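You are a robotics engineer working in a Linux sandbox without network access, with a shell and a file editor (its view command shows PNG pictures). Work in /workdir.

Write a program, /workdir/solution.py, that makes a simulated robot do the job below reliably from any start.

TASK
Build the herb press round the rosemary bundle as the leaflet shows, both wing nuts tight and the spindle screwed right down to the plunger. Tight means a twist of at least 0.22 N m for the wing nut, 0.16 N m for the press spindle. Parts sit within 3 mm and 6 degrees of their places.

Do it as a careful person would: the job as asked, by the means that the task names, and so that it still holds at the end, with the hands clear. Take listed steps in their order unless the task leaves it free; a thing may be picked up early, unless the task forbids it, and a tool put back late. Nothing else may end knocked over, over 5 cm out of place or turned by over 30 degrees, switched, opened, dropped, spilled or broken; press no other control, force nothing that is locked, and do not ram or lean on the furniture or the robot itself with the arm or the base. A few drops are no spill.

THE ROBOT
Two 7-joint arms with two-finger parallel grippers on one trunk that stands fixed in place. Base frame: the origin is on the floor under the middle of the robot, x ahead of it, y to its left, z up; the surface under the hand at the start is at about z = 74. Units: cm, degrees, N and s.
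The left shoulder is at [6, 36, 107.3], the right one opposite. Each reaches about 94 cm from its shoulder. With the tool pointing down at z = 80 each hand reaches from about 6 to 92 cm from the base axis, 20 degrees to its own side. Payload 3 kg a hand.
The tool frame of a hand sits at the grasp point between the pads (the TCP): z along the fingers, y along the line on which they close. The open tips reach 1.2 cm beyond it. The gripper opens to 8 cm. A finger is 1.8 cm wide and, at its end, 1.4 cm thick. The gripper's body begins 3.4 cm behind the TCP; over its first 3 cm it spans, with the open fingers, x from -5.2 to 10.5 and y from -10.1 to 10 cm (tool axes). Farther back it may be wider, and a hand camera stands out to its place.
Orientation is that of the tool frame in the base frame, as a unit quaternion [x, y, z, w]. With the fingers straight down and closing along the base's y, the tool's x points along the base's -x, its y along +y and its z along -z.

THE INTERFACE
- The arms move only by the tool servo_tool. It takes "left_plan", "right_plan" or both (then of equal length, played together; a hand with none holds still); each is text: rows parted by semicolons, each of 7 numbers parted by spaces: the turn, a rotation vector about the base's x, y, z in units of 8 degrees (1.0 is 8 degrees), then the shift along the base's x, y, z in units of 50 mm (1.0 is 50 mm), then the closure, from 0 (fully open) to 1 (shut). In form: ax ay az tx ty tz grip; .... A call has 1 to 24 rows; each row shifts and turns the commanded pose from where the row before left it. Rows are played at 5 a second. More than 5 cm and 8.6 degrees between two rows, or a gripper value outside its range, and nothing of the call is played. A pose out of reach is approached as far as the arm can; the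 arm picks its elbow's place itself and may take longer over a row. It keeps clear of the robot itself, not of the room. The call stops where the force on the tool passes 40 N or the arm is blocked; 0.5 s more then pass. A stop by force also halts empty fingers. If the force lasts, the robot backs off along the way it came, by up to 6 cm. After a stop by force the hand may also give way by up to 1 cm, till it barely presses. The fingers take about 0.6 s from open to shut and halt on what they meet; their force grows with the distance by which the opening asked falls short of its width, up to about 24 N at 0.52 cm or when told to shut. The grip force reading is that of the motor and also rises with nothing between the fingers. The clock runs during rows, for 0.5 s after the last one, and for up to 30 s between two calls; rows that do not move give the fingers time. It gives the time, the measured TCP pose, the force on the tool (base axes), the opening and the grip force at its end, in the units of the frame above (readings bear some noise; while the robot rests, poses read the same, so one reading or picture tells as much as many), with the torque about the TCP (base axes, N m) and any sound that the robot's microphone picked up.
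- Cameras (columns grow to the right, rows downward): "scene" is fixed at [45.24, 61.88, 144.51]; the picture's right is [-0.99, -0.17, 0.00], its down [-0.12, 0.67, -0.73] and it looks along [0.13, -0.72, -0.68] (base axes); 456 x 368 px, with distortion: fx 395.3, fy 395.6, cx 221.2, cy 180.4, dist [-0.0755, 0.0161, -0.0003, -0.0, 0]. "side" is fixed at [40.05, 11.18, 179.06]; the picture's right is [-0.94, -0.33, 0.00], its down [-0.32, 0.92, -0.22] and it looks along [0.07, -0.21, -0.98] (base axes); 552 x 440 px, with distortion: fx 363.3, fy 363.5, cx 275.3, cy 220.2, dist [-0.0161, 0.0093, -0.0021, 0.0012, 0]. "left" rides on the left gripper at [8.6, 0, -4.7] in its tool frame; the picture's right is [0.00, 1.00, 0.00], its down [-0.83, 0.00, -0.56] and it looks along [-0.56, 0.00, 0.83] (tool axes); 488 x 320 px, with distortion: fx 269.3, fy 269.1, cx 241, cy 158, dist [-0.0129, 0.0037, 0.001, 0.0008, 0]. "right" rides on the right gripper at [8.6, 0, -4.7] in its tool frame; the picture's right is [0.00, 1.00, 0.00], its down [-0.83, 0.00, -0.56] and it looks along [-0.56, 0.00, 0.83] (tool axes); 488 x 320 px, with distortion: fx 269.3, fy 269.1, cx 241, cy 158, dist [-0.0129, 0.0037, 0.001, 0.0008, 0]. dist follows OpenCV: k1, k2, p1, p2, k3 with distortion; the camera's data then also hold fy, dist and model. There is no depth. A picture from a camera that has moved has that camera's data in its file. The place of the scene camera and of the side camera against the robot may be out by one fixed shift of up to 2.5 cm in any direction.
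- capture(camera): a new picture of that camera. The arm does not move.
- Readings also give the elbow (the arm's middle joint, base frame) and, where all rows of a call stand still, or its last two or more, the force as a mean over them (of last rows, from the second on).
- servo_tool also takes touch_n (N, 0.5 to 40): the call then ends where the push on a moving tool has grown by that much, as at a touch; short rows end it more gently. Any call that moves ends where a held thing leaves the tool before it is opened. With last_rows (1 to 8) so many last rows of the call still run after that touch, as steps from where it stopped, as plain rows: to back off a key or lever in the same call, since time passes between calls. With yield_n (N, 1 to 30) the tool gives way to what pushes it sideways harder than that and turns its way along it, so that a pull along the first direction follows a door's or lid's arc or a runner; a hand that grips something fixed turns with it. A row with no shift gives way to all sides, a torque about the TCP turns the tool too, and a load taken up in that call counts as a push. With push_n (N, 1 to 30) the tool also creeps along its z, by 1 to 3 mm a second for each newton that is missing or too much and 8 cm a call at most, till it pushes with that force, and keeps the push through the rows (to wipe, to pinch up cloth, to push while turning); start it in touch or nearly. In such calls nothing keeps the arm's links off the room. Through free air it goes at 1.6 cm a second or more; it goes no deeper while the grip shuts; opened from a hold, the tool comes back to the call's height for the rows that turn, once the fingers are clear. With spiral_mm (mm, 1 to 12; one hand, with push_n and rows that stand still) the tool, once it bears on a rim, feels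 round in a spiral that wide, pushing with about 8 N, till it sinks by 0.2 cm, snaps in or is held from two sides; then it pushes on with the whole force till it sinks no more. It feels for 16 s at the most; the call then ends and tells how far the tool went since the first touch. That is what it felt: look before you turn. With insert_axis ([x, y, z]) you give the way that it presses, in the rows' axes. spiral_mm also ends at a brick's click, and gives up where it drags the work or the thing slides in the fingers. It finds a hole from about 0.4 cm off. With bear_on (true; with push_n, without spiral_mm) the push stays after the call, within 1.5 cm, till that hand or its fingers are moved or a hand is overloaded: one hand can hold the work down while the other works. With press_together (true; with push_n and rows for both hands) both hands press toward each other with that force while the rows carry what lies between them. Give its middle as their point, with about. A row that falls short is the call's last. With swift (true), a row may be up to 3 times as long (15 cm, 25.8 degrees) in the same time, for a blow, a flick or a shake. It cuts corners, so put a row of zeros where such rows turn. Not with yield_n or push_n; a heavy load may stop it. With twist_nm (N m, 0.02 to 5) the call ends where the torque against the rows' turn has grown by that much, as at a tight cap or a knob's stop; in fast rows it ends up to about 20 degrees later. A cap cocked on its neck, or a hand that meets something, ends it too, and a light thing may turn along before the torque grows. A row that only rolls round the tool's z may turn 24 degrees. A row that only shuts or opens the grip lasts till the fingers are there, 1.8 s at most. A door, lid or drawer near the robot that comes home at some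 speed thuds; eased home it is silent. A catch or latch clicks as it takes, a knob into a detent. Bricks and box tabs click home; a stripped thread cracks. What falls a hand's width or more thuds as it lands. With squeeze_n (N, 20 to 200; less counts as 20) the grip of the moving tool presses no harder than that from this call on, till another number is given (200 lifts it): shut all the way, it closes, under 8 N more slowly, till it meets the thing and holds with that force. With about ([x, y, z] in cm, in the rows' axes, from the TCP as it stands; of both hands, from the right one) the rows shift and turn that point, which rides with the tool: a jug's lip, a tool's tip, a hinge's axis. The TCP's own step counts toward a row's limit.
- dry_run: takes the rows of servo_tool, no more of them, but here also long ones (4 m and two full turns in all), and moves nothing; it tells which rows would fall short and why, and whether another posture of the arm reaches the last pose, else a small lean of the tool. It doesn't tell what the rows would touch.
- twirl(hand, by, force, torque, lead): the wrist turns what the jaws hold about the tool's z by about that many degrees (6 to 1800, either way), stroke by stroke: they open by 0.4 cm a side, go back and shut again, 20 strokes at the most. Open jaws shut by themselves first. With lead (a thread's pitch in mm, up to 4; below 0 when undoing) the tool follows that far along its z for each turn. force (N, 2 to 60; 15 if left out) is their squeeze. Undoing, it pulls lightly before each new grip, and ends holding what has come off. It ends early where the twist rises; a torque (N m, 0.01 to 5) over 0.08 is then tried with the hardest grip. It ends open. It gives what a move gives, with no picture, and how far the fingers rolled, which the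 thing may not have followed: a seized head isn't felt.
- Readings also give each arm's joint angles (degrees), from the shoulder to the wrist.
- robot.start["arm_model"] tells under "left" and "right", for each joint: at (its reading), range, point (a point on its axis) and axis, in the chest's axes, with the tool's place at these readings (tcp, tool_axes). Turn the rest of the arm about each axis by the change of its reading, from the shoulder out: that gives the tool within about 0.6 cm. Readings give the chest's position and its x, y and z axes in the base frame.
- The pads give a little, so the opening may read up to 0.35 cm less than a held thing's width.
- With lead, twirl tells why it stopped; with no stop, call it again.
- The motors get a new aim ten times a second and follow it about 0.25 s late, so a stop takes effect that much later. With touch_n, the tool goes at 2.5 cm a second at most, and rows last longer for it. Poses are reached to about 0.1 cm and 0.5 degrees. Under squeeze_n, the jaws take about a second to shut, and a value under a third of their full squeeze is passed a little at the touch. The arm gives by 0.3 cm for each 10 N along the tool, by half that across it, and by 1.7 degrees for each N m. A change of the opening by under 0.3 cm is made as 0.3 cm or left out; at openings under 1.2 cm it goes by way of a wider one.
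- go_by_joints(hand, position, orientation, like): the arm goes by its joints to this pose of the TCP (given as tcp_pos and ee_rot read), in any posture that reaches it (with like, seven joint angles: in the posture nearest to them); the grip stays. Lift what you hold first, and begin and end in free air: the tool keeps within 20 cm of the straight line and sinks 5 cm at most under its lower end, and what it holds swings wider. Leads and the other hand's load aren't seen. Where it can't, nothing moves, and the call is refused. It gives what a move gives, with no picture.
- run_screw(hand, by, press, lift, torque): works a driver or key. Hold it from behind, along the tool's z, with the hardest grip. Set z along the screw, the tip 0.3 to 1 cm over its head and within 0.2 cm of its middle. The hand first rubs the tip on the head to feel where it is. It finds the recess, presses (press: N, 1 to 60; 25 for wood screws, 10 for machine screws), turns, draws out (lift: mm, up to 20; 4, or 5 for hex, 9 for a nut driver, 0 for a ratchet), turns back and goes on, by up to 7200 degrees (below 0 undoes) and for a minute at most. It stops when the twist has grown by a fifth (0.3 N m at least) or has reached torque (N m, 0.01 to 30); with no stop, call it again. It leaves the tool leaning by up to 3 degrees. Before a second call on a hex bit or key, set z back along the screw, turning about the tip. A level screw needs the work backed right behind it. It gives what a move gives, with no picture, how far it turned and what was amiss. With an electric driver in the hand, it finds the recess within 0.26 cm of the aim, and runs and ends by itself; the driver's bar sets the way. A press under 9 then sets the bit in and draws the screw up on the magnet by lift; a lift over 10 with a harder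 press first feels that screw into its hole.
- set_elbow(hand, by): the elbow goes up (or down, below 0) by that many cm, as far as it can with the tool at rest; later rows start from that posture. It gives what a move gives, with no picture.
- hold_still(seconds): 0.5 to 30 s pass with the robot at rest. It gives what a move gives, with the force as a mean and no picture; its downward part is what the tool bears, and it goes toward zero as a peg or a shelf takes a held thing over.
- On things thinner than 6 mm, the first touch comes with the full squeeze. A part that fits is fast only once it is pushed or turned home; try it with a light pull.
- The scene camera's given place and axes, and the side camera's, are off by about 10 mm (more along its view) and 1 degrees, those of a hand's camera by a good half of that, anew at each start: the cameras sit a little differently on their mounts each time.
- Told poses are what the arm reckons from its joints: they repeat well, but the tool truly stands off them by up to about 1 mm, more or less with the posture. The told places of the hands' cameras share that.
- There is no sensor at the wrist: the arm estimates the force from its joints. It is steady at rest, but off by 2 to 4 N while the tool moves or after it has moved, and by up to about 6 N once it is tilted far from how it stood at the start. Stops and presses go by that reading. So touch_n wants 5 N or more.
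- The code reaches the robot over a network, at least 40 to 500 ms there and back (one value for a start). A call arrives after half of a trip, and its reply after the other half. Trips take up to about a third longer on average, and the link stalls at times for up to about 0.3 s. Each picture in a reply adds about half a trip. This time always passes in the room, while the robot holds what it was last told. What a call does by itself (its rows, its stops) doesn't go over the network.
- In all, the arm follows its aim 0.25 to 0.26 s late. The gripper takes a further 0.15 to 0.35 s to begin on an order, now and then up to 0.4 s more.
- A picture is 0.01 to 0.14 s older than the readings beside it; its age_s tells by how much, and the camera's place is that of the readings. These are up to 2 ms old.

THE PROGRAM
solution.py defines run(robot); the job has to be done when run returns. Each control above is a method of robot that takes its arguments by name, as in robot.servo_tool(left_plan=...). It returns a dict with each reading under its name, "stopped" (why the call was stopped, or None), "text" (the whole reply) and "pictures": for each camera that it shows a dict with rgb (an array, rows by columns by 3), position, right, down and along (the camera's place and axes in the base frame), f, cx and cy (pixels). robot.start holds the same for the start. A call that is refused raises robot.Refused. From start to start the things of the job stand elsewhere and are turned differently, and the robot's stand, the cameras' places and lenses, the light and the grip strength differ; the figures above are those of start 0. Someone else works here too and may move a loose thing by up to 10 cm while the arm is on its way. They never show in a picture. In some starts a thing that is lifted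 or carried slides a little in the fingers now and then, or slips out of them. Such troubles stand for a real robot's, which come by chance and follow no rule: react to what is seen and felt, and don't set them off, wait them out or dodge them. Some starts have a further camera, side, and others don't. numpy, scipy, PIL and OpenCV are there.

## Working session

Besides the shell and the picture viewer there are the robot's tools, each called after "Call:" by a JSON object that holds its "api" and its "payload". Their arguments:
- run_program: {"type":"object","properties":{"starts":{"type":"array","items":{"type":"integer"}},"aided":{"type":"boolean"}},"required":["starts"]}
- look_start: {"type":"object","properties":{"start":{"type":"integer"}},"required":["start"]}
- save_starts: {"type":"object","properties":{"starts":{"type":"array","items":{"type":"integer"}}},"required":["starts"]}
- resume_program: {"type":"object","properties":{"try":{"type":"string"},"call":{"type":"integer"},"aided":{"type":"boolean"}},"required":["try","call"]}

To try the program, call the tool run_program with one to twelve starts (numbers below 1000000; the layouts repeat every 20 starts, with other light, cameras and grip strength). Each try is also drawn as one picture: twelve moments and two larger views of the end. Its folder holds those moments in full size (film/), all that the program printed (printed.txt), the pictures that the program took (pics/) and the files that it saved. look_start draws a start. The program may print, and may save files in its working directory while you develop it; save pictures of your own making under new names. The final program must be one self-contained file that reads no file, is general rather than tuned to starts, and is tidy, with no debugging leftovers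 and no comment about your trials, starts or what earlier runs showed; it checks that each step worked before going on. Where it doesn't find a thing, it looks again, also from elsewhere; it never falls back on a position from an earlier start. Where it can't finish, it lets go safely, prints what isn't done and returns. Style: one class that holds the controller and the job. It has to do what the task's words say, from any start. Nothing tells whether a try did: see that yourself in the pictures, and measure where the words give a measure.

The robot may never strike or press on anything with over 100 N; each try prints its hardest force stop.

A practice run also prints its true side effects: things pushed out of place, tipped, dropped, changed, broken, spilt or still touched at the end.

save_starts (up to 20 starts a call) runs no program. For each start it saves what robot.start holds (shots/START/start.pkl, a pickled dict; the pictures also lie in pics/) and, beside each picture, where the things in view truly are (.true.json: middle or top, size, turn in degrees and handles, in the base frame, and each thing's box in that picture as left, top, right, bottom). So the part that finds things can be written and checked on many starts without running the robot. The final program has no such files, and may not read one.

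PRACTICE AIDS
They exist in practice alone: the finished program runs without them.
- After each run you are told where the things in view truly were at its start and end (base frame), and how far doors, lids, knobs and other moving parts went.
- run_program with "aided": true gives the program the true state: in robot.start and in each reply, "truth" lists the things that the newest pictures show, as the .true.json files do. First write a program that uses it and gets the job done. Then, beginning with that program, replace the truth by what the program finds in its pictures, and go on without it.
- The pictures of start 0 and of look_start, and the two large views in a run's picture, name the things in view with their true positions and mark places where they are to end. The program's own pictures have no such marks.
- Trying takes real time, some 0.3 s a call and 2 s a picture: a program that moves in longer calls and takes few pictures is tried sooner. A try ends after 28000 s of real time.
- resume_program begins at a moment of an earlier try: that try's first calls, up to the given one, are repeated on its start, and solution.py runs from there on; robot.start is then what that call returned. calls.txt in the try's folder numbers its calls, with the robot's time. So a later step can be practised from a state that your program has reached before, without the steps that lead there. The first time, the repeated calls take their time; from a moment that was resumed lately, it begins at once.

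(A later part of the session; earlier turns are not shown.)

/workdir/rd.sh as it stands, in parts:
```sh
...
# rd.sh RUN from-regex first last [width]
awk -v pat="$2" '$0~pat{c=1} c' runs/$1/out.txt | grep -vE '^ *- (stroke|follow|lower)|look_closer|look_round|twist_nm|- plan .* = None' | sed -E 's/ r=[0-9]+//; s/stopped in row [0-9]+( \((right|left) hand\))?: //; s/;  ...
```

```bash
cd /workdir && for s in 360 368 371 364; do echo == $s; grep -A7 -E '> grasp' runs/035_start$s/out.txt | grep -vE 'confirm|^--' | sed -E 's/ yaw -?[0-9]+\/-?[0-9]+//g; s/ r=[0-9]+//; s/ sc 1.00//g; s/^ +//; s/ q=\[[^]]*\]//; s/> grasp nut .*ERR/> grasp ERR/; s/stopped in row [0-9]+( \((right|left) hand\))?: //; s/; the commanded.*//; s/the force on the tool changed by as much as was asked/touch/' | cut -c1-150 | head -36; done
```

```text
== 360
> grasp ERR [-0.04 -0.08 0.03] ttilt 90 way(r [61.7 -42.6 76.1] lean 1 roll -1 str 48 glean 90 at [0.0 0.0 1.2] cost 14.3) t=78.7 n=35
. 36 elbow right [23.3, -40.91, 134.6] t=83.1 ['right hand out of reach, approached as far as the arm can: row 1']
. 39 r1  p=[61.59, -42.43, 80.53] F=[0.6, 0.0, -0.8] M=-0.14 w=4.3 g=0.0  
. 40 r11 {'touch_n': 9} p=[61.7, -42.55, 76.12] F=[0.5, 0.0, 1.7] M=-0.12 w=4.3 g=0.1  
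. 42 r1 {'squeeze_n': 200} p=[61.66, -42.53, 76.08] F=[0.3, 0.4, 2.4] M=-0.05 w=0.0 g=28.6  
. 43 r1  p=[61.64, -42.51, 76.11] F=[-0.8, 1.6, 2.7] M=-0.16 w=4.24 g=0.4  
< grasp = False 
> grasp ERR [-0.06 -0.07 0.08] ttilt 90 way(r [54.6 -36.5 76.1] lean 2 roll 89 str 41 glean 90 at [-0.0 0.0 1.7] cost 5.9) t=130.8 n=63
. 66 r1  p=[54.62, -36.52, 80.58] F=[0.0, 1.3, -0.5] M=-0.15 w=4.9 g=0.1  
. 67 r12 {'touch_n': 9} p=[54.65, -36.51, 76.04] F=[-0.3, 0.6, 2.4] M=-0.05 w=4.89 g=0.0  
. 69 r1 {'squeeze_n': 200} p=[54.62, -36.53, 76.04] F=[0.9, -0.7, 0.3] M=-0.11 w=0.99 g=37.3  
< grasp = True 
. 70 r6 {'touch_n': 15} p=[54.59, -36.46, 81.99] F=[0.8, 0.4, -1.8] M=-0.01 w=0.99 g=36.6  
- measure_load view30 = False nut [54.31 -35.94 81.60] tilt 89.5 ERR [-0.09 -1.34 0.10] ttilt 90 held [-1.60 -0.58 0.38] ax [0.94 0.34 -0.00] x [0.32 
> grasp ERR [-0.05 0.02 0.06] ttilt 90 way(r [57.5 -38.3 76.3] lean 19 roll 75 str 41 glean 106 at [0.0 0.0 1.4] cost 3.1) t=184.2 n=95
. 98 r1  p=[57.61, -38.31, 80.68] F=[-0.3, 0.3, -1.8] M=-0.07 w=5.59 g=0.1  
. 99 r11 {'touch_n': 9} p=[57.55, -38.33, 76.27] F=[0.0, 1.1, 3.3] M=-0.04 w=5.58 g=0.0  
. 101 r1 {'squeeze_n': 200} p=[57.55, -38.33, 76.27] F=[0.4, 0.0, 3.0] M=-0.03 w=3.73 g=36.5  
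< grasp = True 
. 102 r5 {'touch_n': 15} p=[57.57, -38.35, 82.18] F=[0.5, -0.8, -0.5] M=-0.14 w=3.73 g=35.9  
- measure_load view40 = True nut [57.36 -38.09 81.62] tilt 88.5 ERR [-0.04 0.01 0.12] ttilt 90 held [-1.50 0.00 0.11] ax [0.96 0.00 0.28] x [0.09 -0.9
> grasp ERR [-0.01 0.01 0.04] ttilt 90 way(r [56.0 -38.0 76.3] lean 20 roll -34 str 38 glean 70 at [0.0 0.0 1.2] cost 3.1) t=248.3 n=133
. 136 r1  p=[55.9, -37.97, 80.69] F=[0.5, 0.4, 0.9] M=-0.19 w=5.6 g=0.1  
. 137 r11 {'touch_n': 9} p=[55.97, -38.01, 76.29] F=[0.6, 1.5, 2.2] M=-0.11 w=5.6 g=0.1  
. 139 r1 {'squeeze_n': 200} p=[55.97, -38.01, 76.29] F=[0.9, 1.5, 3.3] M=-0.16 w=3.74 g=36.0  
< grasp = True 
. 140 r5 {'touch_n': 15} p=[55.91, -38.0, 78.85] F=[-0.1, 0.5, -0.6] M=-0.13 w=0.0 g=28.9 STOP the held thing left the tool
> find sleeve [67.65 -42.58 80.35] tilt 0.0 sc 0.00 ERR [1.05 -1.18 0.05] ttilt 0 t=263.2 n=140
> grasp ERR [-0.11 0.04 0.01] ttilt 122 way(r [54.3 -38.3 76.2] lean 12 roll -48 str 38 glean 106 at [0.0 0.0 1.4] cost 2.6) t=284.9 n=154
. 157 r1  p=[54.29, -38.37, 80.62] F=[0.7, 0.9, 0.1] M=-0.11 w=5.6 g=0.0  
. 158 r11 {'touch_n': 9} p=[54.32, -38.38, 76.23] F=[-1.1, 0.2, 3.7] M=-0.06 w=5.59 g=0.0  
. 160 r1 {'squeeze_n': 200} p=[54.3, -38.35, 76.23] F=[0.7, 0.8, 3.4] M=0.0 w=3.87 g=35.0  
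< grasp = True 
. 161 r5 {'touch_n': 15} p=[54.35, -38.36, 82.12] F=[1.0, 1.1, -1.3] M=-0.07 w=3.87 g=35.1  
- measure_load view60 = True nut [54.60 -38.43 81.59] tilt 119.0 ERR [0.00 -0.03 0.19] ttilt 122 held [-1.20 0.00 0.26] ax [0.96 -0.00 0.28] x [-0.01 
> grasp ERR [0.01 0.00 0.03] ttilt 90 way(r [59.7 -31.9 76.0] lean 0 roll -103 str 46 glean 90 at [-0.0 0.0 1.7] cost 7.2) t=312.5 n=173
== 368
> grasp ERR [0.05 0.03 -0.02] ttilt 90 way(r [51.5 -31.6 76.3] lean 19 roll -47 str 34 glean 70 at [0.0 0.0 1.2] cost 4.0) t=83.5 n=37
. 38 elbow right [17.6, -42.12, 137.19] t=87.1 ['right hand out of reach, approached as far as the arm can: row 1']
. 41 r1  p=[51.48, -31.65, 80.64] F=[0.9, 1.2, 0.7] M=0.32 w=5.61 g=0.1  
. 42 r11 {'touch_n': 9} p=[51.48, -31.65, 76.19] F=[-0.7, -1.8, 3.3] M=0.31 w=5.61 g=0.0  
. 44 r1 {'squeeze_n': 200} p=[51.46, -31.65, 76.19] F=[-0.6, -1.2, 1.4] M=0.26 w=3.74 g=31.5  
< grasp = True 
. 45 r5 {'touch_n': 15} p=[51.49, -31.57, 78.18] F=[0.6, -2.0, -1.4] M=0.15 w=0.0 g=21.9 STOP the held thing left the tool
> grasp ERR [-0.00 0.04 -0.05] ttilt 90 way(r [51.0 -31.4 76.3] lean 20 roll -60 str 33 glean 70 at [0.0 0.0 1.2] cost 4.3) t=110.5 n=53
. 56 r1  p=[50.87, -31.33, 80.66] F=[-0.6, -0.2, -0.9] M=0.31 w=5.61 g=0.1  
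. 57 r11 {'touch_n': 9} p=[50.92, -31.39, 76.21] F=[0.0, -0.2, 0.1] M=0.23 w=5.61 g=0.0  
. 59 r1 {'squeeze_n': 200} p=[50.92, -31.39, 76.21] F=[0.0, -0.2, 0.2] M=0.24 w=3.74 g=31.4  
< grasp = True 
. 60 r5 {'touch_n': 15} p=[50.96, -31.35, 82.2] F=[-1.1, 0.1, -2.0] M=0.21 w=3.74 g=31.3  
- measure_load view24 = True nut [51.08 -31.35 81.59] tilt 89.1 ERR [-0.02 0.05 -0.01] ttilt 90 held [-0.92 0.00 1.01] ax [0.94 -0.00 -0.34] x [-0.10 
> grasp ERR [-0.05 0.05 -0.01] ttilt 90 way(r [61.1 -46.5 76.3] lean 21 roll 77 str 51 glean 70 at [0.0 0.0 1.2] cost 7.2) t=164.3 n=86
. 89 r1  p=[61.14, -46.5, 80.7] F=[1.5, 0.7, 0.5] M=0.31 w=5.61 g=0.0  
. 90 r11 {'touch_n': 9} p=[61.08, -46.53, 76.22] F=[2.0, -0.3, 4.0] M=0.27 w=5.61 g=0.0  
. 92 r1 {'squeeze_n': 200} p=[61.06, -46.51, 76.21] F=[2.2, -0.7, 2.7] M=0.27 w=3.74 g=31.6  
< grasp = True 
. 93 r5 {'touch_n': 15} p=[61.08, -46.5, 82.22] F=[1.6, -1.4, 0.8] M=0.19 w=3.74 g=31.2  
- measure_load view34 = True nut [61.07 -46.34 81.58] tilt 90.0 ERR [0.07 0.06 -0.02] ttilt 90 held [-0.92 0.00 0.98] ax [0.94 0.00 -0.34] x [0.10 -0.
== 371
> grasp ERR [-0.04 -0.05 0.07] ttilt 90 way(r [59.5 -30.5 76.0] lean 1 roll 8 str 46 glean -90 at [0.0 0.0 1.4] cost 3.6) t=86.4 n=37
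. 40 r1  p=[59.47, -30.55, 80.57] F=[2.3, 0.5, 0.3] M=-0.18 w=5.62 g=0.1  
. 41 r11 {'touch_n': 9} p=[59.52, -30.54, 76.05] F=[2.1, 0.0, -0.3] M=-0.31 w=5.62 g=0.0  
. 43 r1 {'squeeze_n': 200} p=[59.55, -30.56, 76.05] F=[2.6, 0.2, -0.8] M=-0.3 w=3.74 g=19.8  
< grasp = True 
. 44 r5 {'touch_n': 15} p=[59.52, -30.59, 82.03] F=[1.2, 0.3, -1.2] M=-0.14 w=3.74 g=19.8  
- measure_load view20 = True nut [59.35 -30.78 81.68] tilt 89.0 ERR [-0.05 -0.08 0.08] ttilt 90 held [1.41 0.00 0.34] ax [-1.00 0.00 -0.00] x [0.00 0.
> grasp ERR [-0.08 -0.11 0.04] ttilt 90 way(r [57.1 -30.2 76.3] lean 20 roll -70 str 39 glean 70 at [0.0 0.0 1.2] cost 2.5) t=119.6 n=58
. 62 r1  p=[57.23, -30.12, 80.67] F=[1.1, -0.3, -2.3] M=-0.22 w=5.54 g=0.1  
. 63 r11 {'touch_n': 9} p=[57.21, -30.04, 76.27] F=[0.7, -0.5, 3.3] M=-0.12 w=5.54 g=0.1  
. 65 r1 {'squeeze_n': 200} p=[57.19, -30.03, 76.28] F=[1.4, -0.2, 3.0] M=-0.26 w=3.78 g=19.8  
< grasp = True 
. 66 r5 {'touch_n': 15} p=[57.2, -30.07, 82.11] F=[2.4, 1.3, -1.2] M=-0.38 w=3.78 g=19.6  
- measure_load view24 = True nut [57.40 -30.17 81.65] tilt 90.1 ERR [-0.00 -0.07 0.15] ttilt 90 held [-0.95 0.00 0.90] ax [0.94 -0.00 -0.34] x [0.11 -
> grasp ERR [-0.05 -0.05 0.07] ttilt 90 way(r [53.6 -23.2 76.0] lean 1 roll 17 str 42 glean -90 at [0.0 0.0 1.4] cost 2.0) t=184.3 n=95
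. 98 r1  p=[53.68, -23.32, 80.6] F=[1.2, -0.1, -1.6] M=-0.38 w=5.58 g=0.0  
. 99 r11 {'touch_n': 9} p=[53.71, -23.26, 76.07] F=[-1.1, 0.2, -1.2] M=-0.09 w=5.58 g=0.0  
. 101 r1 {'squeeze_n': 200} p=[53.7, -23.27, 76.07] F=[-1.4, 0.3, -1.1] M=-0.09 w=3.74 g=19.6  
< grasp = True 
. 102 r5 {'touch_n': 15} p=[53.69, -23.26, 80.29] F=[1.3, 1.2, -0.2] M=-0.03 w=0.4 g=0.0 STOP the held thing left the tool
> find nut [53.62 -23.57 79.91] tilt 88.8 sc 0.00 ERR [-1.28 -0.97 4.31] ttilt 90 t=205.9 n=102
> grasp ERR [-0.11 -0.01 0.04] ttilt 90 way(r [54.9 -22.3 76.0] lean 1 roll 9 str 43 glean -90 at [0.0 0.0 1.4] cost 2.9) t=219.1 n=111
. 114 r1  p=[54.94, -22.35, 80.54] F=[1.3, 0.3, -0.8] M=-0.13 w=5.58 g=0.2  
. 115 r11 {'touch_n': 9} p=[55.04, -22.33, 76.04] F=[1.8, 0.8, -0.7] M=-0.23 w=5.58 g=0.8  
. 117 r1 {'squeeze_n': 200} p=[55.03, -22.32, 76.05] F=[2.0, 1.3, -0.9] M=-0.15 w=3.74 g=19.2  
< grasp = True 
. 118 r5 {'touch_n': 15} p=[54.98, -22.3, 82.05] F=[1.1, 0.0, 0.0] M=-0.34 w=3.74 g=19.9  
- measure_load view38 = True nut [54.84 -22.54 81.67] tilt 88.8 ERR [-0.06 0.06 0.07] ttilt 90 held [1.41 -0.00 0.39] ax [-1.00 0.00 -0.00] x [0.00 0.
> grasp ERR [-0.12 -0.11 0.04] ttilt 90 way(r [54.4 -23.0 76.3] lean 20 roll -91 str 39 glean 70 at [0.0 0.0 1.2] cost 2.5) t=257.5 n=132
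. 133 elbow right [20.4, -24.3, 134.09] t=260.6 ['right hand out of reach, approached as far as the arm can: row 1']
. 137 r1  p=[54.48, -22.92, 80.63] F=[0.0, 0.9, 0.2] M=-0.41 w=5.54 g=0.1  
. 138 r11 {'touch_n': 9} p=[54.5, -22.9, 76.26] F=[1.9, 0.6, 5.6] M=-0.14 w=5.54 g=0.1  
. 140 r1 {'squeeze_n': 200} p=[54.46, -22.88, 76.27] F=[2.4, -1.2, 6.0] M=-0.28 w=3.78 g=19.3  
< grasp = True 
. 141 r5 {'touch_n': 15} p=[54.43, -22.89, 82.12] F=[3.1, 0.1, -0.5] M=-0.18 w=3.74 g=19.4  
== 364
> grasp ERR [0.01 0.06 -0.02] ttilt 90 way(r [62.8 -29.6 76.1] lean 2 roll -76 str 49 glean -90 at [0.0 0.0 1.4] cost 2.7) t=88.8 n=38
. 39 elbow right [24.8, -40.39, 133.61] t=94.0 ['right hand out of reach, approached as far as the arm can: row 1']
. 42 r1  p=[62.82, -29.51, 80.56] F=[2.0, 0.5, -0.4] M=-0.02 w=5.6 g=0.0  
. 43 r11 {'touch_n': 9} p=[62.86, -29.55, 76.07] F=[0.9, 0.7, 2.6] M=0.01 w=5.6 g=0.0  
. 45 r1 {'squeeze_n': 200} p=[62.86, -29.56, 76.1] F=[0.6, -0.1, 2.4] M=-0.06 w=3.73 g=31.8  
< grasp = True 
. 46 r5 {'touch_n': 15} p=[62.8, -29.61, 81.98] F=[0.3, -1.3, -2.2] M=-0.09 w=3.73 g=30.8  
> grasp ERR [-0.04 0.02 0.04] ttilt 90 way(r [59.8 -30.8 76.3] lean 20 roll 86 str 50 glean 70 at [0.0 0.0 1.2] cost 3.0) t=123.1 n=59
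. 63 r1  p=[59.89, -30.72, 80.57] F=[0.7, -0.6, 1.7] M=-0.03 w=5.6 g=0.1  
. 64 r11 {'touch_n': 9} p=[59.93, -30.72, 76.28] F=[0.8, -1.2, 6.3] M=0.05 w=5.6 g=0.1  
. 66 r1 {'squeeze_n': 200} p=[59.95, -30.75, 76.27] F=[1.4, 0.5, 6.6] M=0.12 w=3.75 g=31.6  
< grasp = True 
. 67 r5 {'touch_n': 15} p=[59.86, -30.72, 82.06] F=[1.1, 0.5, -0.4] M=-0.03 w=3.75 g=31.7  
- measure_load view24 = True nut [59.79 -30.65 81.56] tilt 89.8 ERR [0.09 -0.05 0.16] ttilt 90 held [-0.95 -0.00 0.90] ax [0.94 0.00 -0.34] x [-0.12 -
> grasp ERR [0.07 0.01 -0.06] ttilt 122 way(r [62.4 -34.5 76.2] lean 15 roll -46 str 54 glean -106 at [0.0 0.0 1.4] cost 2.7) t=195.3 n=93
. 96 r1  p=[62.46, -34.54, 80.66] F=[-0.8, -0.7, -2.2] M=-0.04 w=5.6 g=0.0  
. 97 r11 {'touch_n': 9} p=[62.49, -34.46, 76.24] F=[-2.8, 1.1, 4.7] M=0.12 w=5.6 g=0.1  
. 99 r1 {'squeeze_n': 200} p=[62.48, -34.44, 76.24] F=[-0.6, 0.3, 3.6] M=0.02 w=3.85 g=30.4  
< grasp = True 
. 100 r5 {'touch_n': 15} p=[62.45, -34.49, 82.12] F=[0.4, -0.4, -3.1] M=-0.12 w=3.85 g=30.4  
- measure_load view36 = True nut [62.21 -34.53 81.51] tilt 120.8 ERR [0.11 -0.03 0.01] ttilt 122 held [1.15 -0.00 0.36] ax [-0.96 -0.00 0.28] x [-0.00
> grasp ERR [0.02 -0.05 0.03] ttilt 90 way(r [59.4 -33.4 76.3] lean 18 roll 69 str 48 glean 70 at [0.0 0.0 1.2] cost 2.2) t=240.2 n=120
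. 123 r1  p=[59.47, -33.36, 80.64] F=[1.7, 0.0, 0.0] M=0.09 w=5.55 g=0.0  
. 124 r11 {'touch_n': 9} p=[59.49, -33.36, 76.28] F=[-0.1, 1.4, 6.0] M=0.22 w=5.55 g=0.0  
. 126 r1 {'squeeze_n': 200} p=[59.49, -33.4, 76.28] F=[-1.3, 1.9, 6.5] M=0.13 w=3.75 g=31.9  
< grasp = True 
. 127 r5 {'touch_n': 15} p=[59.41, -33.39, 82.08] F=[0.0, 0.1, -1.7] M=0.02 w=3.75 g=31.9  
- measure_load view43 = True nut [59.41 -33.29 81.56] tilt 89.1 ERR [0.01 -0.09 0.16] ttilt 90 held [-0.95 0.00 0.92] ax [0.94 -0.00 -0.34] x [-0.12 -
> grasp ERR [0.01 0.01 -0.01] ttilt 90 way(r [61.4 -30.6 76.0] lean 0 roll 23 str 48 glean -90 at [0.0 0.0 1.4] cost 2.3) t=307.9 n=153
. 156 r1  p=[61.43, -30.55, 80.56] F=[0.6, -0.8, 1.4] M=-0.04 w=5.6 g=0.2  
. 157 r11 {'touch_n': 9} p=[61.44, -30.61, 76.07] F=[-0.2, -0.6, 1.7] M=0.08 w=5.58 g=0.0  
. 159 r1 {'squeeze_n': 200} p=[61.42, -30.61, 76.07] F=[1.5, -0.3, 4.7] M=-0.06 w=3.73 g=31.5  
< grasp = True 
. 160 r5 {'touch_n': 15} p=[61.41, -30.62, 81.99] F=[2.4, -0.7, -2.5] M=0.11 w=3.73 g=31.6  
- measure_load view55 = True nut [61.34 -30.92 81.57] tilt 90.2 ERR [0.04 -0.02 -0.03] ttilt 90 held [1.40 0.00 0.42] ax [-1.00 -0.00 -0.00] x [0.00 0
> grasp ERR [0.05 -0.07 0.03] ttilt 90 way(r [66.8 -43.1 76.1] lean 1 roll 36 str 54 glean -90 at [0.0 0.0 1.2] cost 9.5) t=358.8 n=179
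```

```bash
cd /workdir && python build.py 'src/*.py' && awk 'length>130{print FILENAME": "FNR": "length}' src/*.py; python - <<'EOF'
import re
s=open('/workdir/solution.py').read()
for m in re.finditer(r'\n{4,}',s): print('gap at line',s[:m.start()].count('\n')+1)
print(len(s.split('\n')))
EOF
python -m pyflakes solution.py 2>&1 | head; cat src/20_shapes.py src/30_vision.py
```

```text
src/30_vision.py: 183: 131
src/35_search.py: 178: 131
src/38_plan.py: 89: 131
src/38_plan.py: 151: 133
src/38_plan.py: 157: 135
src/40_press.py: 67: 131
src/40_press.py: 249: 133
src/40_press.py: 257: 136
src/40_press.py: 335: 132
src/40_press.py: 348: 131
src/40_press.py: 579: 132
src/40_press.py: 601: 132
src/40_press.py: 623: 138
src/40_press.py: 736: 131
src/40_press.py: 779: 134
src/40_press.py: 783: 135
gap at line 505
1773
python3.13: No module named pyflakes
def loop_samples(corners, gap):
    """Evenly spread points along a closed polygon, with the direction of the polygon at each."""
    sides = np.roll(corners, -1, axis=0) - corners
    lengths = np.linalg.norm(sides, axis=1)
    ends = np.cumsum(lengths)
    count = max(int(ends[-1] / gap), 10)
    along = (np.arange(count) + 0.5) * ends[-1] / count
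    k = np.searchsorted(ends, along)
    return corners[k] + sides[k] * (1 - (ends[k] - along) / lengths[k])[:, None], unit(sides[k])


def circle(radius, count=96, start=0.0):
    return radius * heading(start + np.arange(count) * 360.0 / count)[:, :2]


def rounded_box(half_x, half_y, radius):
    signs = np.repeat([[1, 1], [-1, 1], [-1, -1], [1, -1]], 6, axis=0)
    return circle(radius, 24, 7.5) + signs * [half_x - radius, half_y - radius]


def solid(colour, section, z0, z1, bore=0.0, place=None, gap=0.3):
    """A prism along z over a convex outline, or a cylinder where the section is a radius; it may be bored."""
    place = np.eye(4) if place is None else place
    radius = section if np.isscalar(section) else 0.0
    outline = circle(radius) if radius else np.array(section, float)
    normals = unit((np.roll(outline, -1, axis=0) - outline) @ [[0, -1], [1, 0]])
    loops = [outline] + ([circle(bore)] if bore else [])
    edges = [loop_samples(np.column_stack([loop, np.full(len(loop), z)]), gap) for loop in loops for z in (z0, z1)]
    rim = loop_samples(np.column_stack([outline, np.zeros(len(outline))]), 2 * gap)[0]
    levels = np.linspace(z0, z1, 2 * int((z1 - z0) / gap / 2 + 1) + 1)[1::2]
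    inner = rim.mean(axis=0) + bore * unit(rim)
    shares = np.linspace(0, 1, 2 * int(np.linalg.norm(rim - inner, axis=1).min() / gap / 2 + 1) + 1)[1::2]
    skin = [rim + Z * z for z in levels] + [inner + (rim - inner) * s + Z * z for s in shares for z in (z0, z1)]
    return Record(colour=colour, place=place, back=inverse(place), radius=radius, bore=bore, z0=z0, z1=z1, gap=gap,
                  outline=outline, normals=normals, offsets=(normals * outline).sum(axis=1), skin=apply(place, np.vstack(skin)),
                  points=apply(place, np.vstack([e[0] for e in edges])),
                  tangents=np.vstack([e[1] for e in edges]) @ place[:3, :3].T)


def block(x0, x1, y0, y1, z0, z1):
    return solid("any", [(x0, y0), (x1, y0), (x1, y1), (x0, y1)], z0, z1, gap=1.0)


def cylinder_span(start, way, radius):
    a = np.maximum((way[:, :2] ** 2).sum(axis=1), 1e-12)
    b = (start[:, :2] * way[:, :2]).sum(axis=1)
    root = np.sqrt(np.maximum(b * b - a * ((start[:, :2] ** 2).sum(axis=1) - radius ** 2), 0))
    return (-b - root) / a, (-b + root) / a


def hidden(solids, points, eye, grow=-0.03):
    """Tells which points lie behind or inside the solids, seen from the eye."""
    out = np.zeros(len(points), bool)
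    for s in solids:
        start = apply(s.back, points)
        way = apply(s.back, eye) - start
        way[np.abs(way) < 1e-9] = 1e-9
        low, high = (s.z0 - grow - start[:, 2]) / way[:, 2], (s.z1 + grow - start[:, 2]) / way[:, 2]
        enter, leave = np.maximum(np.minimum(low, high), 0), np.minimum(np.maximum(low, high), 1)
        if s.radius:
            near, far = cylinder_span(start, way, s.radius + grow)
        else:
            rate = way[:, :2] @ s.normals.T + 1e-12
            cross = (s.offsets + grow - start[:, :2] @ s.normals.T) / rate
            near, far = np.where(rate < 0, cross, -1).max(axis=1), np.where(rate > 0, cross, 2).min(axis=1)
        enter, leave = np.maximum(enter, near), np.minimum(leave, far)
        inside = leave - enter
        if s.bore:
            near, far = cylinder_span(start, way, max(s.bore - grow, 0))
            inside -= np.maximum(np.minimum(leave, far) - np.maximum(enter, near), 0)
        out |= inside > 1e-4
    return out


def contour(solids, eye):
    """The edges and outlines of solids that the eye can see: points and their tangents."""
    points, tangents = [s.points for s in solids], [s.tangents for s in solids]
    for s in solids:
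        if s.z1 - s.z0 > 2.5 * s.gap:
            levels = np.arange(s.z0 + s.gap / 2, s.z1, s.gap)
            facing = s.normals @ apply(s.back, eye)[:2] > s.offsets
            for foot in s.outline[facing != np.roll(facing, 1)]:
                points.append(apply(s.place, [*foot, 0] + np.outer(levels, Z)))
                tangents.append(np.tile(s.place[:3, 2], (len(levels), 1)))
    points, tangents = np.vstack(points), np.vstack(tangents)
    seen = ~hidden(solids, points, eye)
    return points[seen], tangents[seen]


def project(view, points):
    """Pixels and depths of points of the base frame."""
    local = (points - view.eye[:3, 3]) @ view.eye[:3, :3]
    depth = local[..., 2]
    x, y = (np.clip(local[..., k] / np.maximum(depth, 1e-3), -1.6, 1.6) for k in (0, 1))
    k1, k2, p1, p2, k3 = view.dist
    r2 = x * x + y * y
    gain = 1 + r2 * (k1 + r2 * (k2 + r2 * k3))
    u = x * gain + 2 * p1 * x * y + p2 * (r2 + 2 * x * x)
    v = y * gain + 2 * p2 * x * y + p1 * (r2 + 2 * y * y)
    return np.stack([u, v], axis=-1) * view.focal + view.centre, depth


def sample(image, pixels):
    """The image's values at an array of pixels, which has two leading dimensions."""
    return cv2.remap(image, pixels.astype(np.float32), None, cv2.INTER_LINEAR, borderMode=cv2.BORDER_REPLICATE)


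CAMERA = frame([8.6, 0, -4.7], [-0.5625, 0, 0.8268], Y)


def finger_boxes(width):
    """The two fingers at an opening, as low and high corners of boxes in the tool's frame."""
    links = [(0.9, 0, 1.42, -0.7, 1.2), (1.0, 0.2, 2.0, -2.0, -0.7), (1.1, 0.3, 2.65, -3.4, -2.0)]
    return np.sort([[(-half, side * (width / 2 + inner), z0), (half, side * (width / 2 + outer), z1)]
                    for half, inner, outer, z0, z1 in links for side in (-1, 1)], axis=1)


def pad_edges():
    """The tip and side edges of the open pads, in the tool's frame: points and tangents."""
    tips = [(0.9, side * y, 0.984) for side in (-1, 1) for y in np.linspace(4.2, 4.75, 6)]
    sides = [(0.9, side * 4.947, z) for side in (-1, 1) for z in np.linspace(-0.4, 0.8, 7)]
    return np.array(tips + sides), np.array([Y] * len(tips) + [Z] * len(sides))


def make_view(picture, hand, width):
    """A hand camera's picture, with the pose of the tool that took it."""
    axes = np.column_stack([picture["right"], picture["down"], picture["along"]])
    told = pose(picture["position"], Rotation.from_matrix(axes).as_matrix())
    image = cv2.GaussianBlur(picture["rgb"].astype(np.float32), (0, 0), 0.7)
    return Record(hand=hand, tool=told @ inverse(CAMERA), eye=told, width=width, image=image,
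                  fingers=[block(*box.T.ravel()) for box in finger_boxes(width)],
                  focal=np.array([picture["f"], picture.get("fy", picture["f"])]),
                  centre=np.array([picture["cx"], picture["cy"]]), dist=np.array(picture.get("dist", np.zeros(5)), float))


def rays(view, pixels):
    """The directions of pixels in the camera's frame."""
    matrix = np.array([[view.focal[0], 0, view.centre[0]], [0, view.focal[1], view.centre[1]], [0, 0, 1]])
    flat = cv2.undistortPoints(np.asarray(pixels, float)[:, None], matrix, view.dist)[:, 0]
    return unit(np.column_stack([flat, np.ones(len(flat))]))


def features(view):
    """Rays and descriptors of the distinct spots in a picture, without those on the fingers."""
    grey = cv2.normalize(view.image.mean(axis=2), None, 0, 255, cv2.NORM_MINMAX).astype(np.uint8)
    spots, codes = cv2.SIFT_create(700, contrastThreshold=0.015, enable_precise_upscale=True).detectAndCompute(grey, None)
    if len(spots) < 2:
        return Record(rays=np.zeros((0, 3)), codes=np.zeros((0, 128)), sizes=np.zeros(0))
    ways = rays(view, [spot.pt for spot in spots])
    free = ~hidden(view.fingers, apply(CAMERA, 30 * ways), CAMERA[:3, 3], grow=1.0)
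    return Record(rays=ways[free], codes=np.sqrt(codes / codes.sum(axis=1, keepdims=True))[free],
                  sizes=np.array([spot.size for spot in spots])[free])


def skew_error(a, b, baseline):
    """By how many pixels two rays from the ends of a baseline miss each other."""
    across_a, across_b = np.cross(baseline, a), np.cross(baseline, b)
    return 270 * (across_a * b).sum(axis=-1) / np.sqrt((across_a ** 2).sum(axis=-1) + (across_b ** 2).sum(axis=-1) + 1e-9)


def ray_depths(a, b, gap):
    """How far along two rays, whose starts lie a gap apart, they come nearest."""
    cosine, along_a, along_b = (a * b).sum(axis=-1), (a * gap).sum(axis=-1), (b * gap).sum(axis=-1)
    sine2 = np.maximum(1 - cosine ** 2, 1e-9)
    return (along_a - cosine * along_b) / sine2, (cosine * along_a - along_b) / sine2


def pair_features(views, found, mount, band, ratio):
    """The spots that two views share: the views' numbers, the rays and the spot's size."""
    pairs = []
    for i, j in combinations(range(len(views)), 2):
        one, other = views[i].tool @ mount, views[j].tool @ mount
        gap = other[:3, 3] - one[:3, 3]
        if np.linalg.norm(gap) < 5 or min(len(found[i].rays), len(found[j].rays)) < 2:
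            continue
        unlike = np.sqrt(np.maximum(2 - 2 * found[i].codes @ found[j].codes.T, 0))
        p, q = np.nonzero(unlike < 0.62)
        a, b = found[i].rays[p] @ one[:3, :3].T, found[j].rays[q] @ other[:3, :3].T
        possible = (np.abs(skew_error(a, b, unit(gap))) < band) & (np.min(ray_depths(a, b, gap), axis=0) > 10)
        table = np.full(unlike.shape, 0.62)
        table[p[possible], q[possible]] = unlike[p[possible], q[possible]]
        best, second = np.partition(table, 1, axis=1)[:, :2].T
        partner = table.argmin(axis=1)
        for k in np.nonzero((best < ratio * second) & (table.argmin(axis=0)[partner] == np.arange(len(best))))[0]:
            pairs.append((i, j, found[i].rays[k], found[j].rays[partner[k]], max(found[i].sizes[k], found[j].sizes[partner[k]])))
    return [np.array(column) for column in zip(*pairs)]


def calibrate(views):
    """Finds how a camera sits on its hand, and the points in space that its views share."""
    found = [features(view) for view in views]
    tools = np.array([view.tool for view in views])
    change = np.zeros(6)

    def lines(trial):
        eyes = tools @ CAMERA @ pose(trial[:3], trial[3:])
        return (np.einsum("nij,nj->ni", eyes[first, :3, :3], a), np.einsum("nij,nj->ni", eyes[second, :3, :3], b),
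                eyes[first, :3, 3], eyes[second, :3, 3] - eyes[first, :3, 3])

    def misses(trial):
        u, v, _, gap = lines(trial)
        return np.concatenate([skew_error(u, v, unit(gap)) / np.sqrt(1 + (sizes / 5) ** 2), 0.5 * trial])

    for band, ratio, scales in ((14, 0.72, (3, 1)), (2.5, 0.85, (1, 0.4))):
        pairs = pair_features(views, found, CAMERA @ pose(change[:3], change[3:]), band, ratio)
        if not pairs:
            return CAMERA, np.zeros((0, 3))
        first, second, a, b, sizes = pairs
        for scale in scales:
            change = least_squares(misses, change, loss="cauchy", f_scale=scale, max_nfev=20).x
    u, v, start, gap = lines(change)
    sharp = (np.abs(misses(change)[:-6]) < 0.7) & ((u * v).sum(axis=1) < 0.985)
    return CAMERA @ pose(change[:3], change[3:]), (start + u * ray_depths(u, v, gap)[0][:, None])[sharp]


def make_part(kind, at, solids=None):
    """A part at a pose. Its views are those that show it there; its mate is the part that it is mounted on."""
    solids = solids or SHAPES[kind]
    points = np.vstack([s.points for s in solids])
    middle = (points.min(axis=0) + points.max(axis=0)) / 2
    standing = solids[1:] if kind in FLOORS else solids
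    return Record(kind=kind, solids=solids, pose=at, middle=middle, radius=np.linalg.norm(points - middle, axis=1).max(),
                  cloud=np.vstack([points] + [s.skin for s in standing]), score=0.0, views=[], mate=None,
                  boxes=np.array([[s.points.min(axis=0), s.points.max(axis=0)] for s in solids]))


def joined(parts):
    """Several parts as one, in the frame of the first."""
    solids = []
    for part in parts:
        at = inverse(parts[0].pose) @ part.pose
        solids += [changed(s, place=at @ s.place, back=inverse(at @ s.place), skin=apply(at, s.skin), points=apply(at, s.points),
                           tangents=s.tangents @ at[:3, :3].T) for s in part.solids]
    return make_part(parts[0].kind, parts[0].pose, solids)


def centre(part):
    return apply(part.pose, part.middle)


def in_sight(view, points, others=()):
    """Tells which points of the base frame the picture shows, with the fingers and other parts in the way."""
    eye = view.eye[:3, 3]
    pixels, depth = project(view, points)
    seen = (depth > 3) & (pixels > 3).all(axis=1) & (pixels < np.array(view.image.shape[1::-1]) - 4).all(axis=1)
    if not seen.any():
        return seen
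    back = inverse(view.tool)
    seen[seen] = ~hidden(view.fingers, apply(back, points[seen]), apply(back, eye), grow=0.15)
    for other in others:
        gap, way = centre(other) - eye, points - eye
        share = np.clip(way @ gap / (way ** 2).sum(axis=1), 0, 1)
        near = seen & (np.linalg.norm(way * share[:, None] - gap, axis=1) < other.radius)
        if near.any():
            back = inverse(other.pose)
            seen[near] = ~hidden(other.solids, apply(back, points[near]), apply(back, eye), grow=-0.03)
    return seen


def visible_edges(view, part, others):
    """The part's edge points that a view shows, and their tangents, in the part's frame."""
    points, tangents = contour(part.solids, apply(inverse(part.pose), view.eye[:3, 3]))
    world = apply(part.pose, points)
    broadside = np.abs((unit(world - view.eye[:3, 3]) * (tangents @ part.pose[:3, :3].T)).sum(axis=1)) < 0.92
    seen = broadside & in_sight(view, world, [other for other in others if other is not part])
    return points[seen], tangents[seen]


def match_edges(view, at, points, tangents, reach):
    """Looks across each edge point of a part at a pose for the picture's edge within some pixels, more from near by."""
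    world = apply(at, points)
    pixels, depth = project(view, world)
    zoom = np.clip(24 / depth.mean(), 1, 2.2)
    reach = reach * zoom
    along = unit(project(view, world + 0.02 * tangents @ at[:3, :3].T)[0] - pixels)
    across = along @ [[0, 1], [-1, 0]]
    steps = np.arange(-int(4 * reach) - 4, int(4 * reach) + 5) / 2
    line = pixels[:, None] + across[:, None] * steps[:, None]
    before, middle, after = (sample(view.image, line + along[:, None] * k) for k in (-1.2, 0, 1.2))
    profile = (before + middle + after) / 3
    slope = np.linalg.norm(profile[:, 2:] - profile[:, :-2], axis=2)
    drift = np.linalg.norm(after - before, axis=2)[:, 2:-2] / 2.4
    strength = np.maximum(slope[:, 1:-1] - drift, 0) / (profile[:, 2:-2].mean(axis=2) + 25)
    peaks = (slope[:, 1:-1] >= slope[:, :-2]) & (slope[:, 1:-1] > slope[:, 2:])
    merit = peaks * np.sqrt(strength) * np.exp(-0.5 * (steps[2:-2] / reach) ** 2)
    row, k = np.arange(len(points)), merit.argmax(axis=1)
    low, top, high = slope[row, k], slope[row, k + 1], slope[row, k + 2]
    offset = steps[k + 2] + 0.25 * np.clip((low - high) / np.minimum(low - 2 * top + high, -1e-9), -2, 2)
    weight = peaks[row, k] * strength[row, k] ** 2 / (strength[row, k] ** 2 + 0.04 ** 2)
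    pull = np.stack([((project(view, world + 0.01 * axis)[0] - pixels) * across).sum(axis=1) / 0.01 for axis in np.eye(3)], axis=1)
    return Record(world=world, pixels=pixels, offset=offset, pull=pull, weight=weight,
                  trust=weight / (1 + (offset / (0.6 * reach)) ** 2) / (0.7 * reach) ** 2,
                  met=weight * np.exp(-0.5 * (offset / (0.9 * zoom)) ** 2))


def levers(match, axes):
    """How a shift and a turn in the given axes move each matched point across its edge."""
    pull = match.pull @ axes[:3, :3]
    return np.hstack([pull, np.radians(np.cross(apply(inverse(axes), match.world), pull))])


def fit_pose(part, views, slack, others=(), axes=None, reaches=(4, 3, 2, 1.5, 1, 1)):
    """Moves a part onto its edges in the views, held by a slack in each of six ways; returns the share of edges met."""
    axes = pose(centre(part)) if axes is None else axes
    stiffness, moved, matches = 1 / np.square(slack), np.zeros(6), []
    for count, reach in enumerate(reaches):
        if count % 3 == 0:
            edges = [(view, *visible_edges(view, part, others)) for view in views]
        matches = [match_edges(view, part.pose, points, tangents, reach) for view, points, tangents in edges if len(points)]
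        system, force = np.diag(stiffness), -stiffness * moved
        for match in matches:
            rows = levers(match, axes)
            system += rows.T @ (rows * match.trust[:, None])
            force += rows.T @ (match.trust * match.offset)
        step = np.linalg.solve(system, force)
        moved += step
        part.pose = axes @ pose(step[:3], step[3:]) @ inverse(axes) @ part.pose
    met = np.concatenate([np.zeros(0)] + [match.met for match in matches])
    return met.sum() / max(len(met), 25)


def fit_mounts(parts, views, mounts, reaches=(2.5, 2, 1.5, 1.5, 1, 1, 1)):
    """Adjusts the cameras' mounts together with the parts' poses until all views agree."""
    size = 6 * (len(parts) + len(HANDS))
    stiffness = 1 / np.square(np.concatenate([[1, 1, 1, 10, 10, 10]] * len(parts) + [[0.3] * 6] * len(HANDS)))
    edges = [(view, k, *visible_edges(view, part, parts)) for view in views for k, part in enumerate(parts)]
    for reach in reaches:
        system, force = np.diag(stiffness), np.zeros(size)
        for view, k, points, tangents in edges:
            if len(points):
                match = match_edges(view, parts[k].pose, points, tangents, reach)
                rows = np.hstack([levers(match, pose(centre(parts[k]))), -levers(match, view.eye)])
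                cells = np.concatenate([6 * k + np.arange(6), 6 * (len(parts) + HANDS.index(view.hand)) + np.arange(6)])
                system[np.ix_(cells, cells)] += rows.T @ (rows * match.trust[:, None])
                force[cells] += rows.T @ (match.trust * match.offset)
        for view in views:
            if view.width > 7.9:
                match = match_edges(view, view.tool, *pad_edges(), reach)
                rows, weights = -levers(match, view.eye), 4 * match.trust
                cells = 6 * (len(parts) + HANDS.index(view.hand)) + np.arange(6)
                system[np.ix_(cells, cells)] += rows.T @ (rows * weights[:, None])
                force[cells] += rows.T @ (weights * match.offset)
        steps = np.linalg.solve(system, force).reshape(-1, 6)
        for part, step in zip(parts, steps):
            part.pose = shifted(turned(part.pose, step[3:], centre(part)), step[:3])
        for hand, step in zip(HANDS, steps[len(parts):]):
            mounts[hand] = mounts[hand] @ pose(step[:3], step[3:])
        for view in views:
            view.eye = view.tool @ mounts[view.hand]


def table_white(views):
    """The colour in which a camera shows the bare table."""
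    grid = np.array([(x, y, TABLE) for x in np.arange(45, 92, 2.0) for y in np.arange(-56, 57, 2.0)])
    colours = np.vstack([sample(view.image, project(view, grid[None])[0])[0][in_sight(view, grid)] for view in views])
    return np.median(colours[colours[:, 2] >= np.percentile(colours[:, 2], 65)], axis=0)


def tints(colours, white):
    """Redness, yellowness and brightness against the table's white, all as logarithms."""
    red, green, blue = np.moveaxis(np.log(np.maximum(colours, 0) / white + 0.06), -1, 0)
    return np.stack([red - green, green - blue, (red + green + blue) / 3], axis=-1)
```

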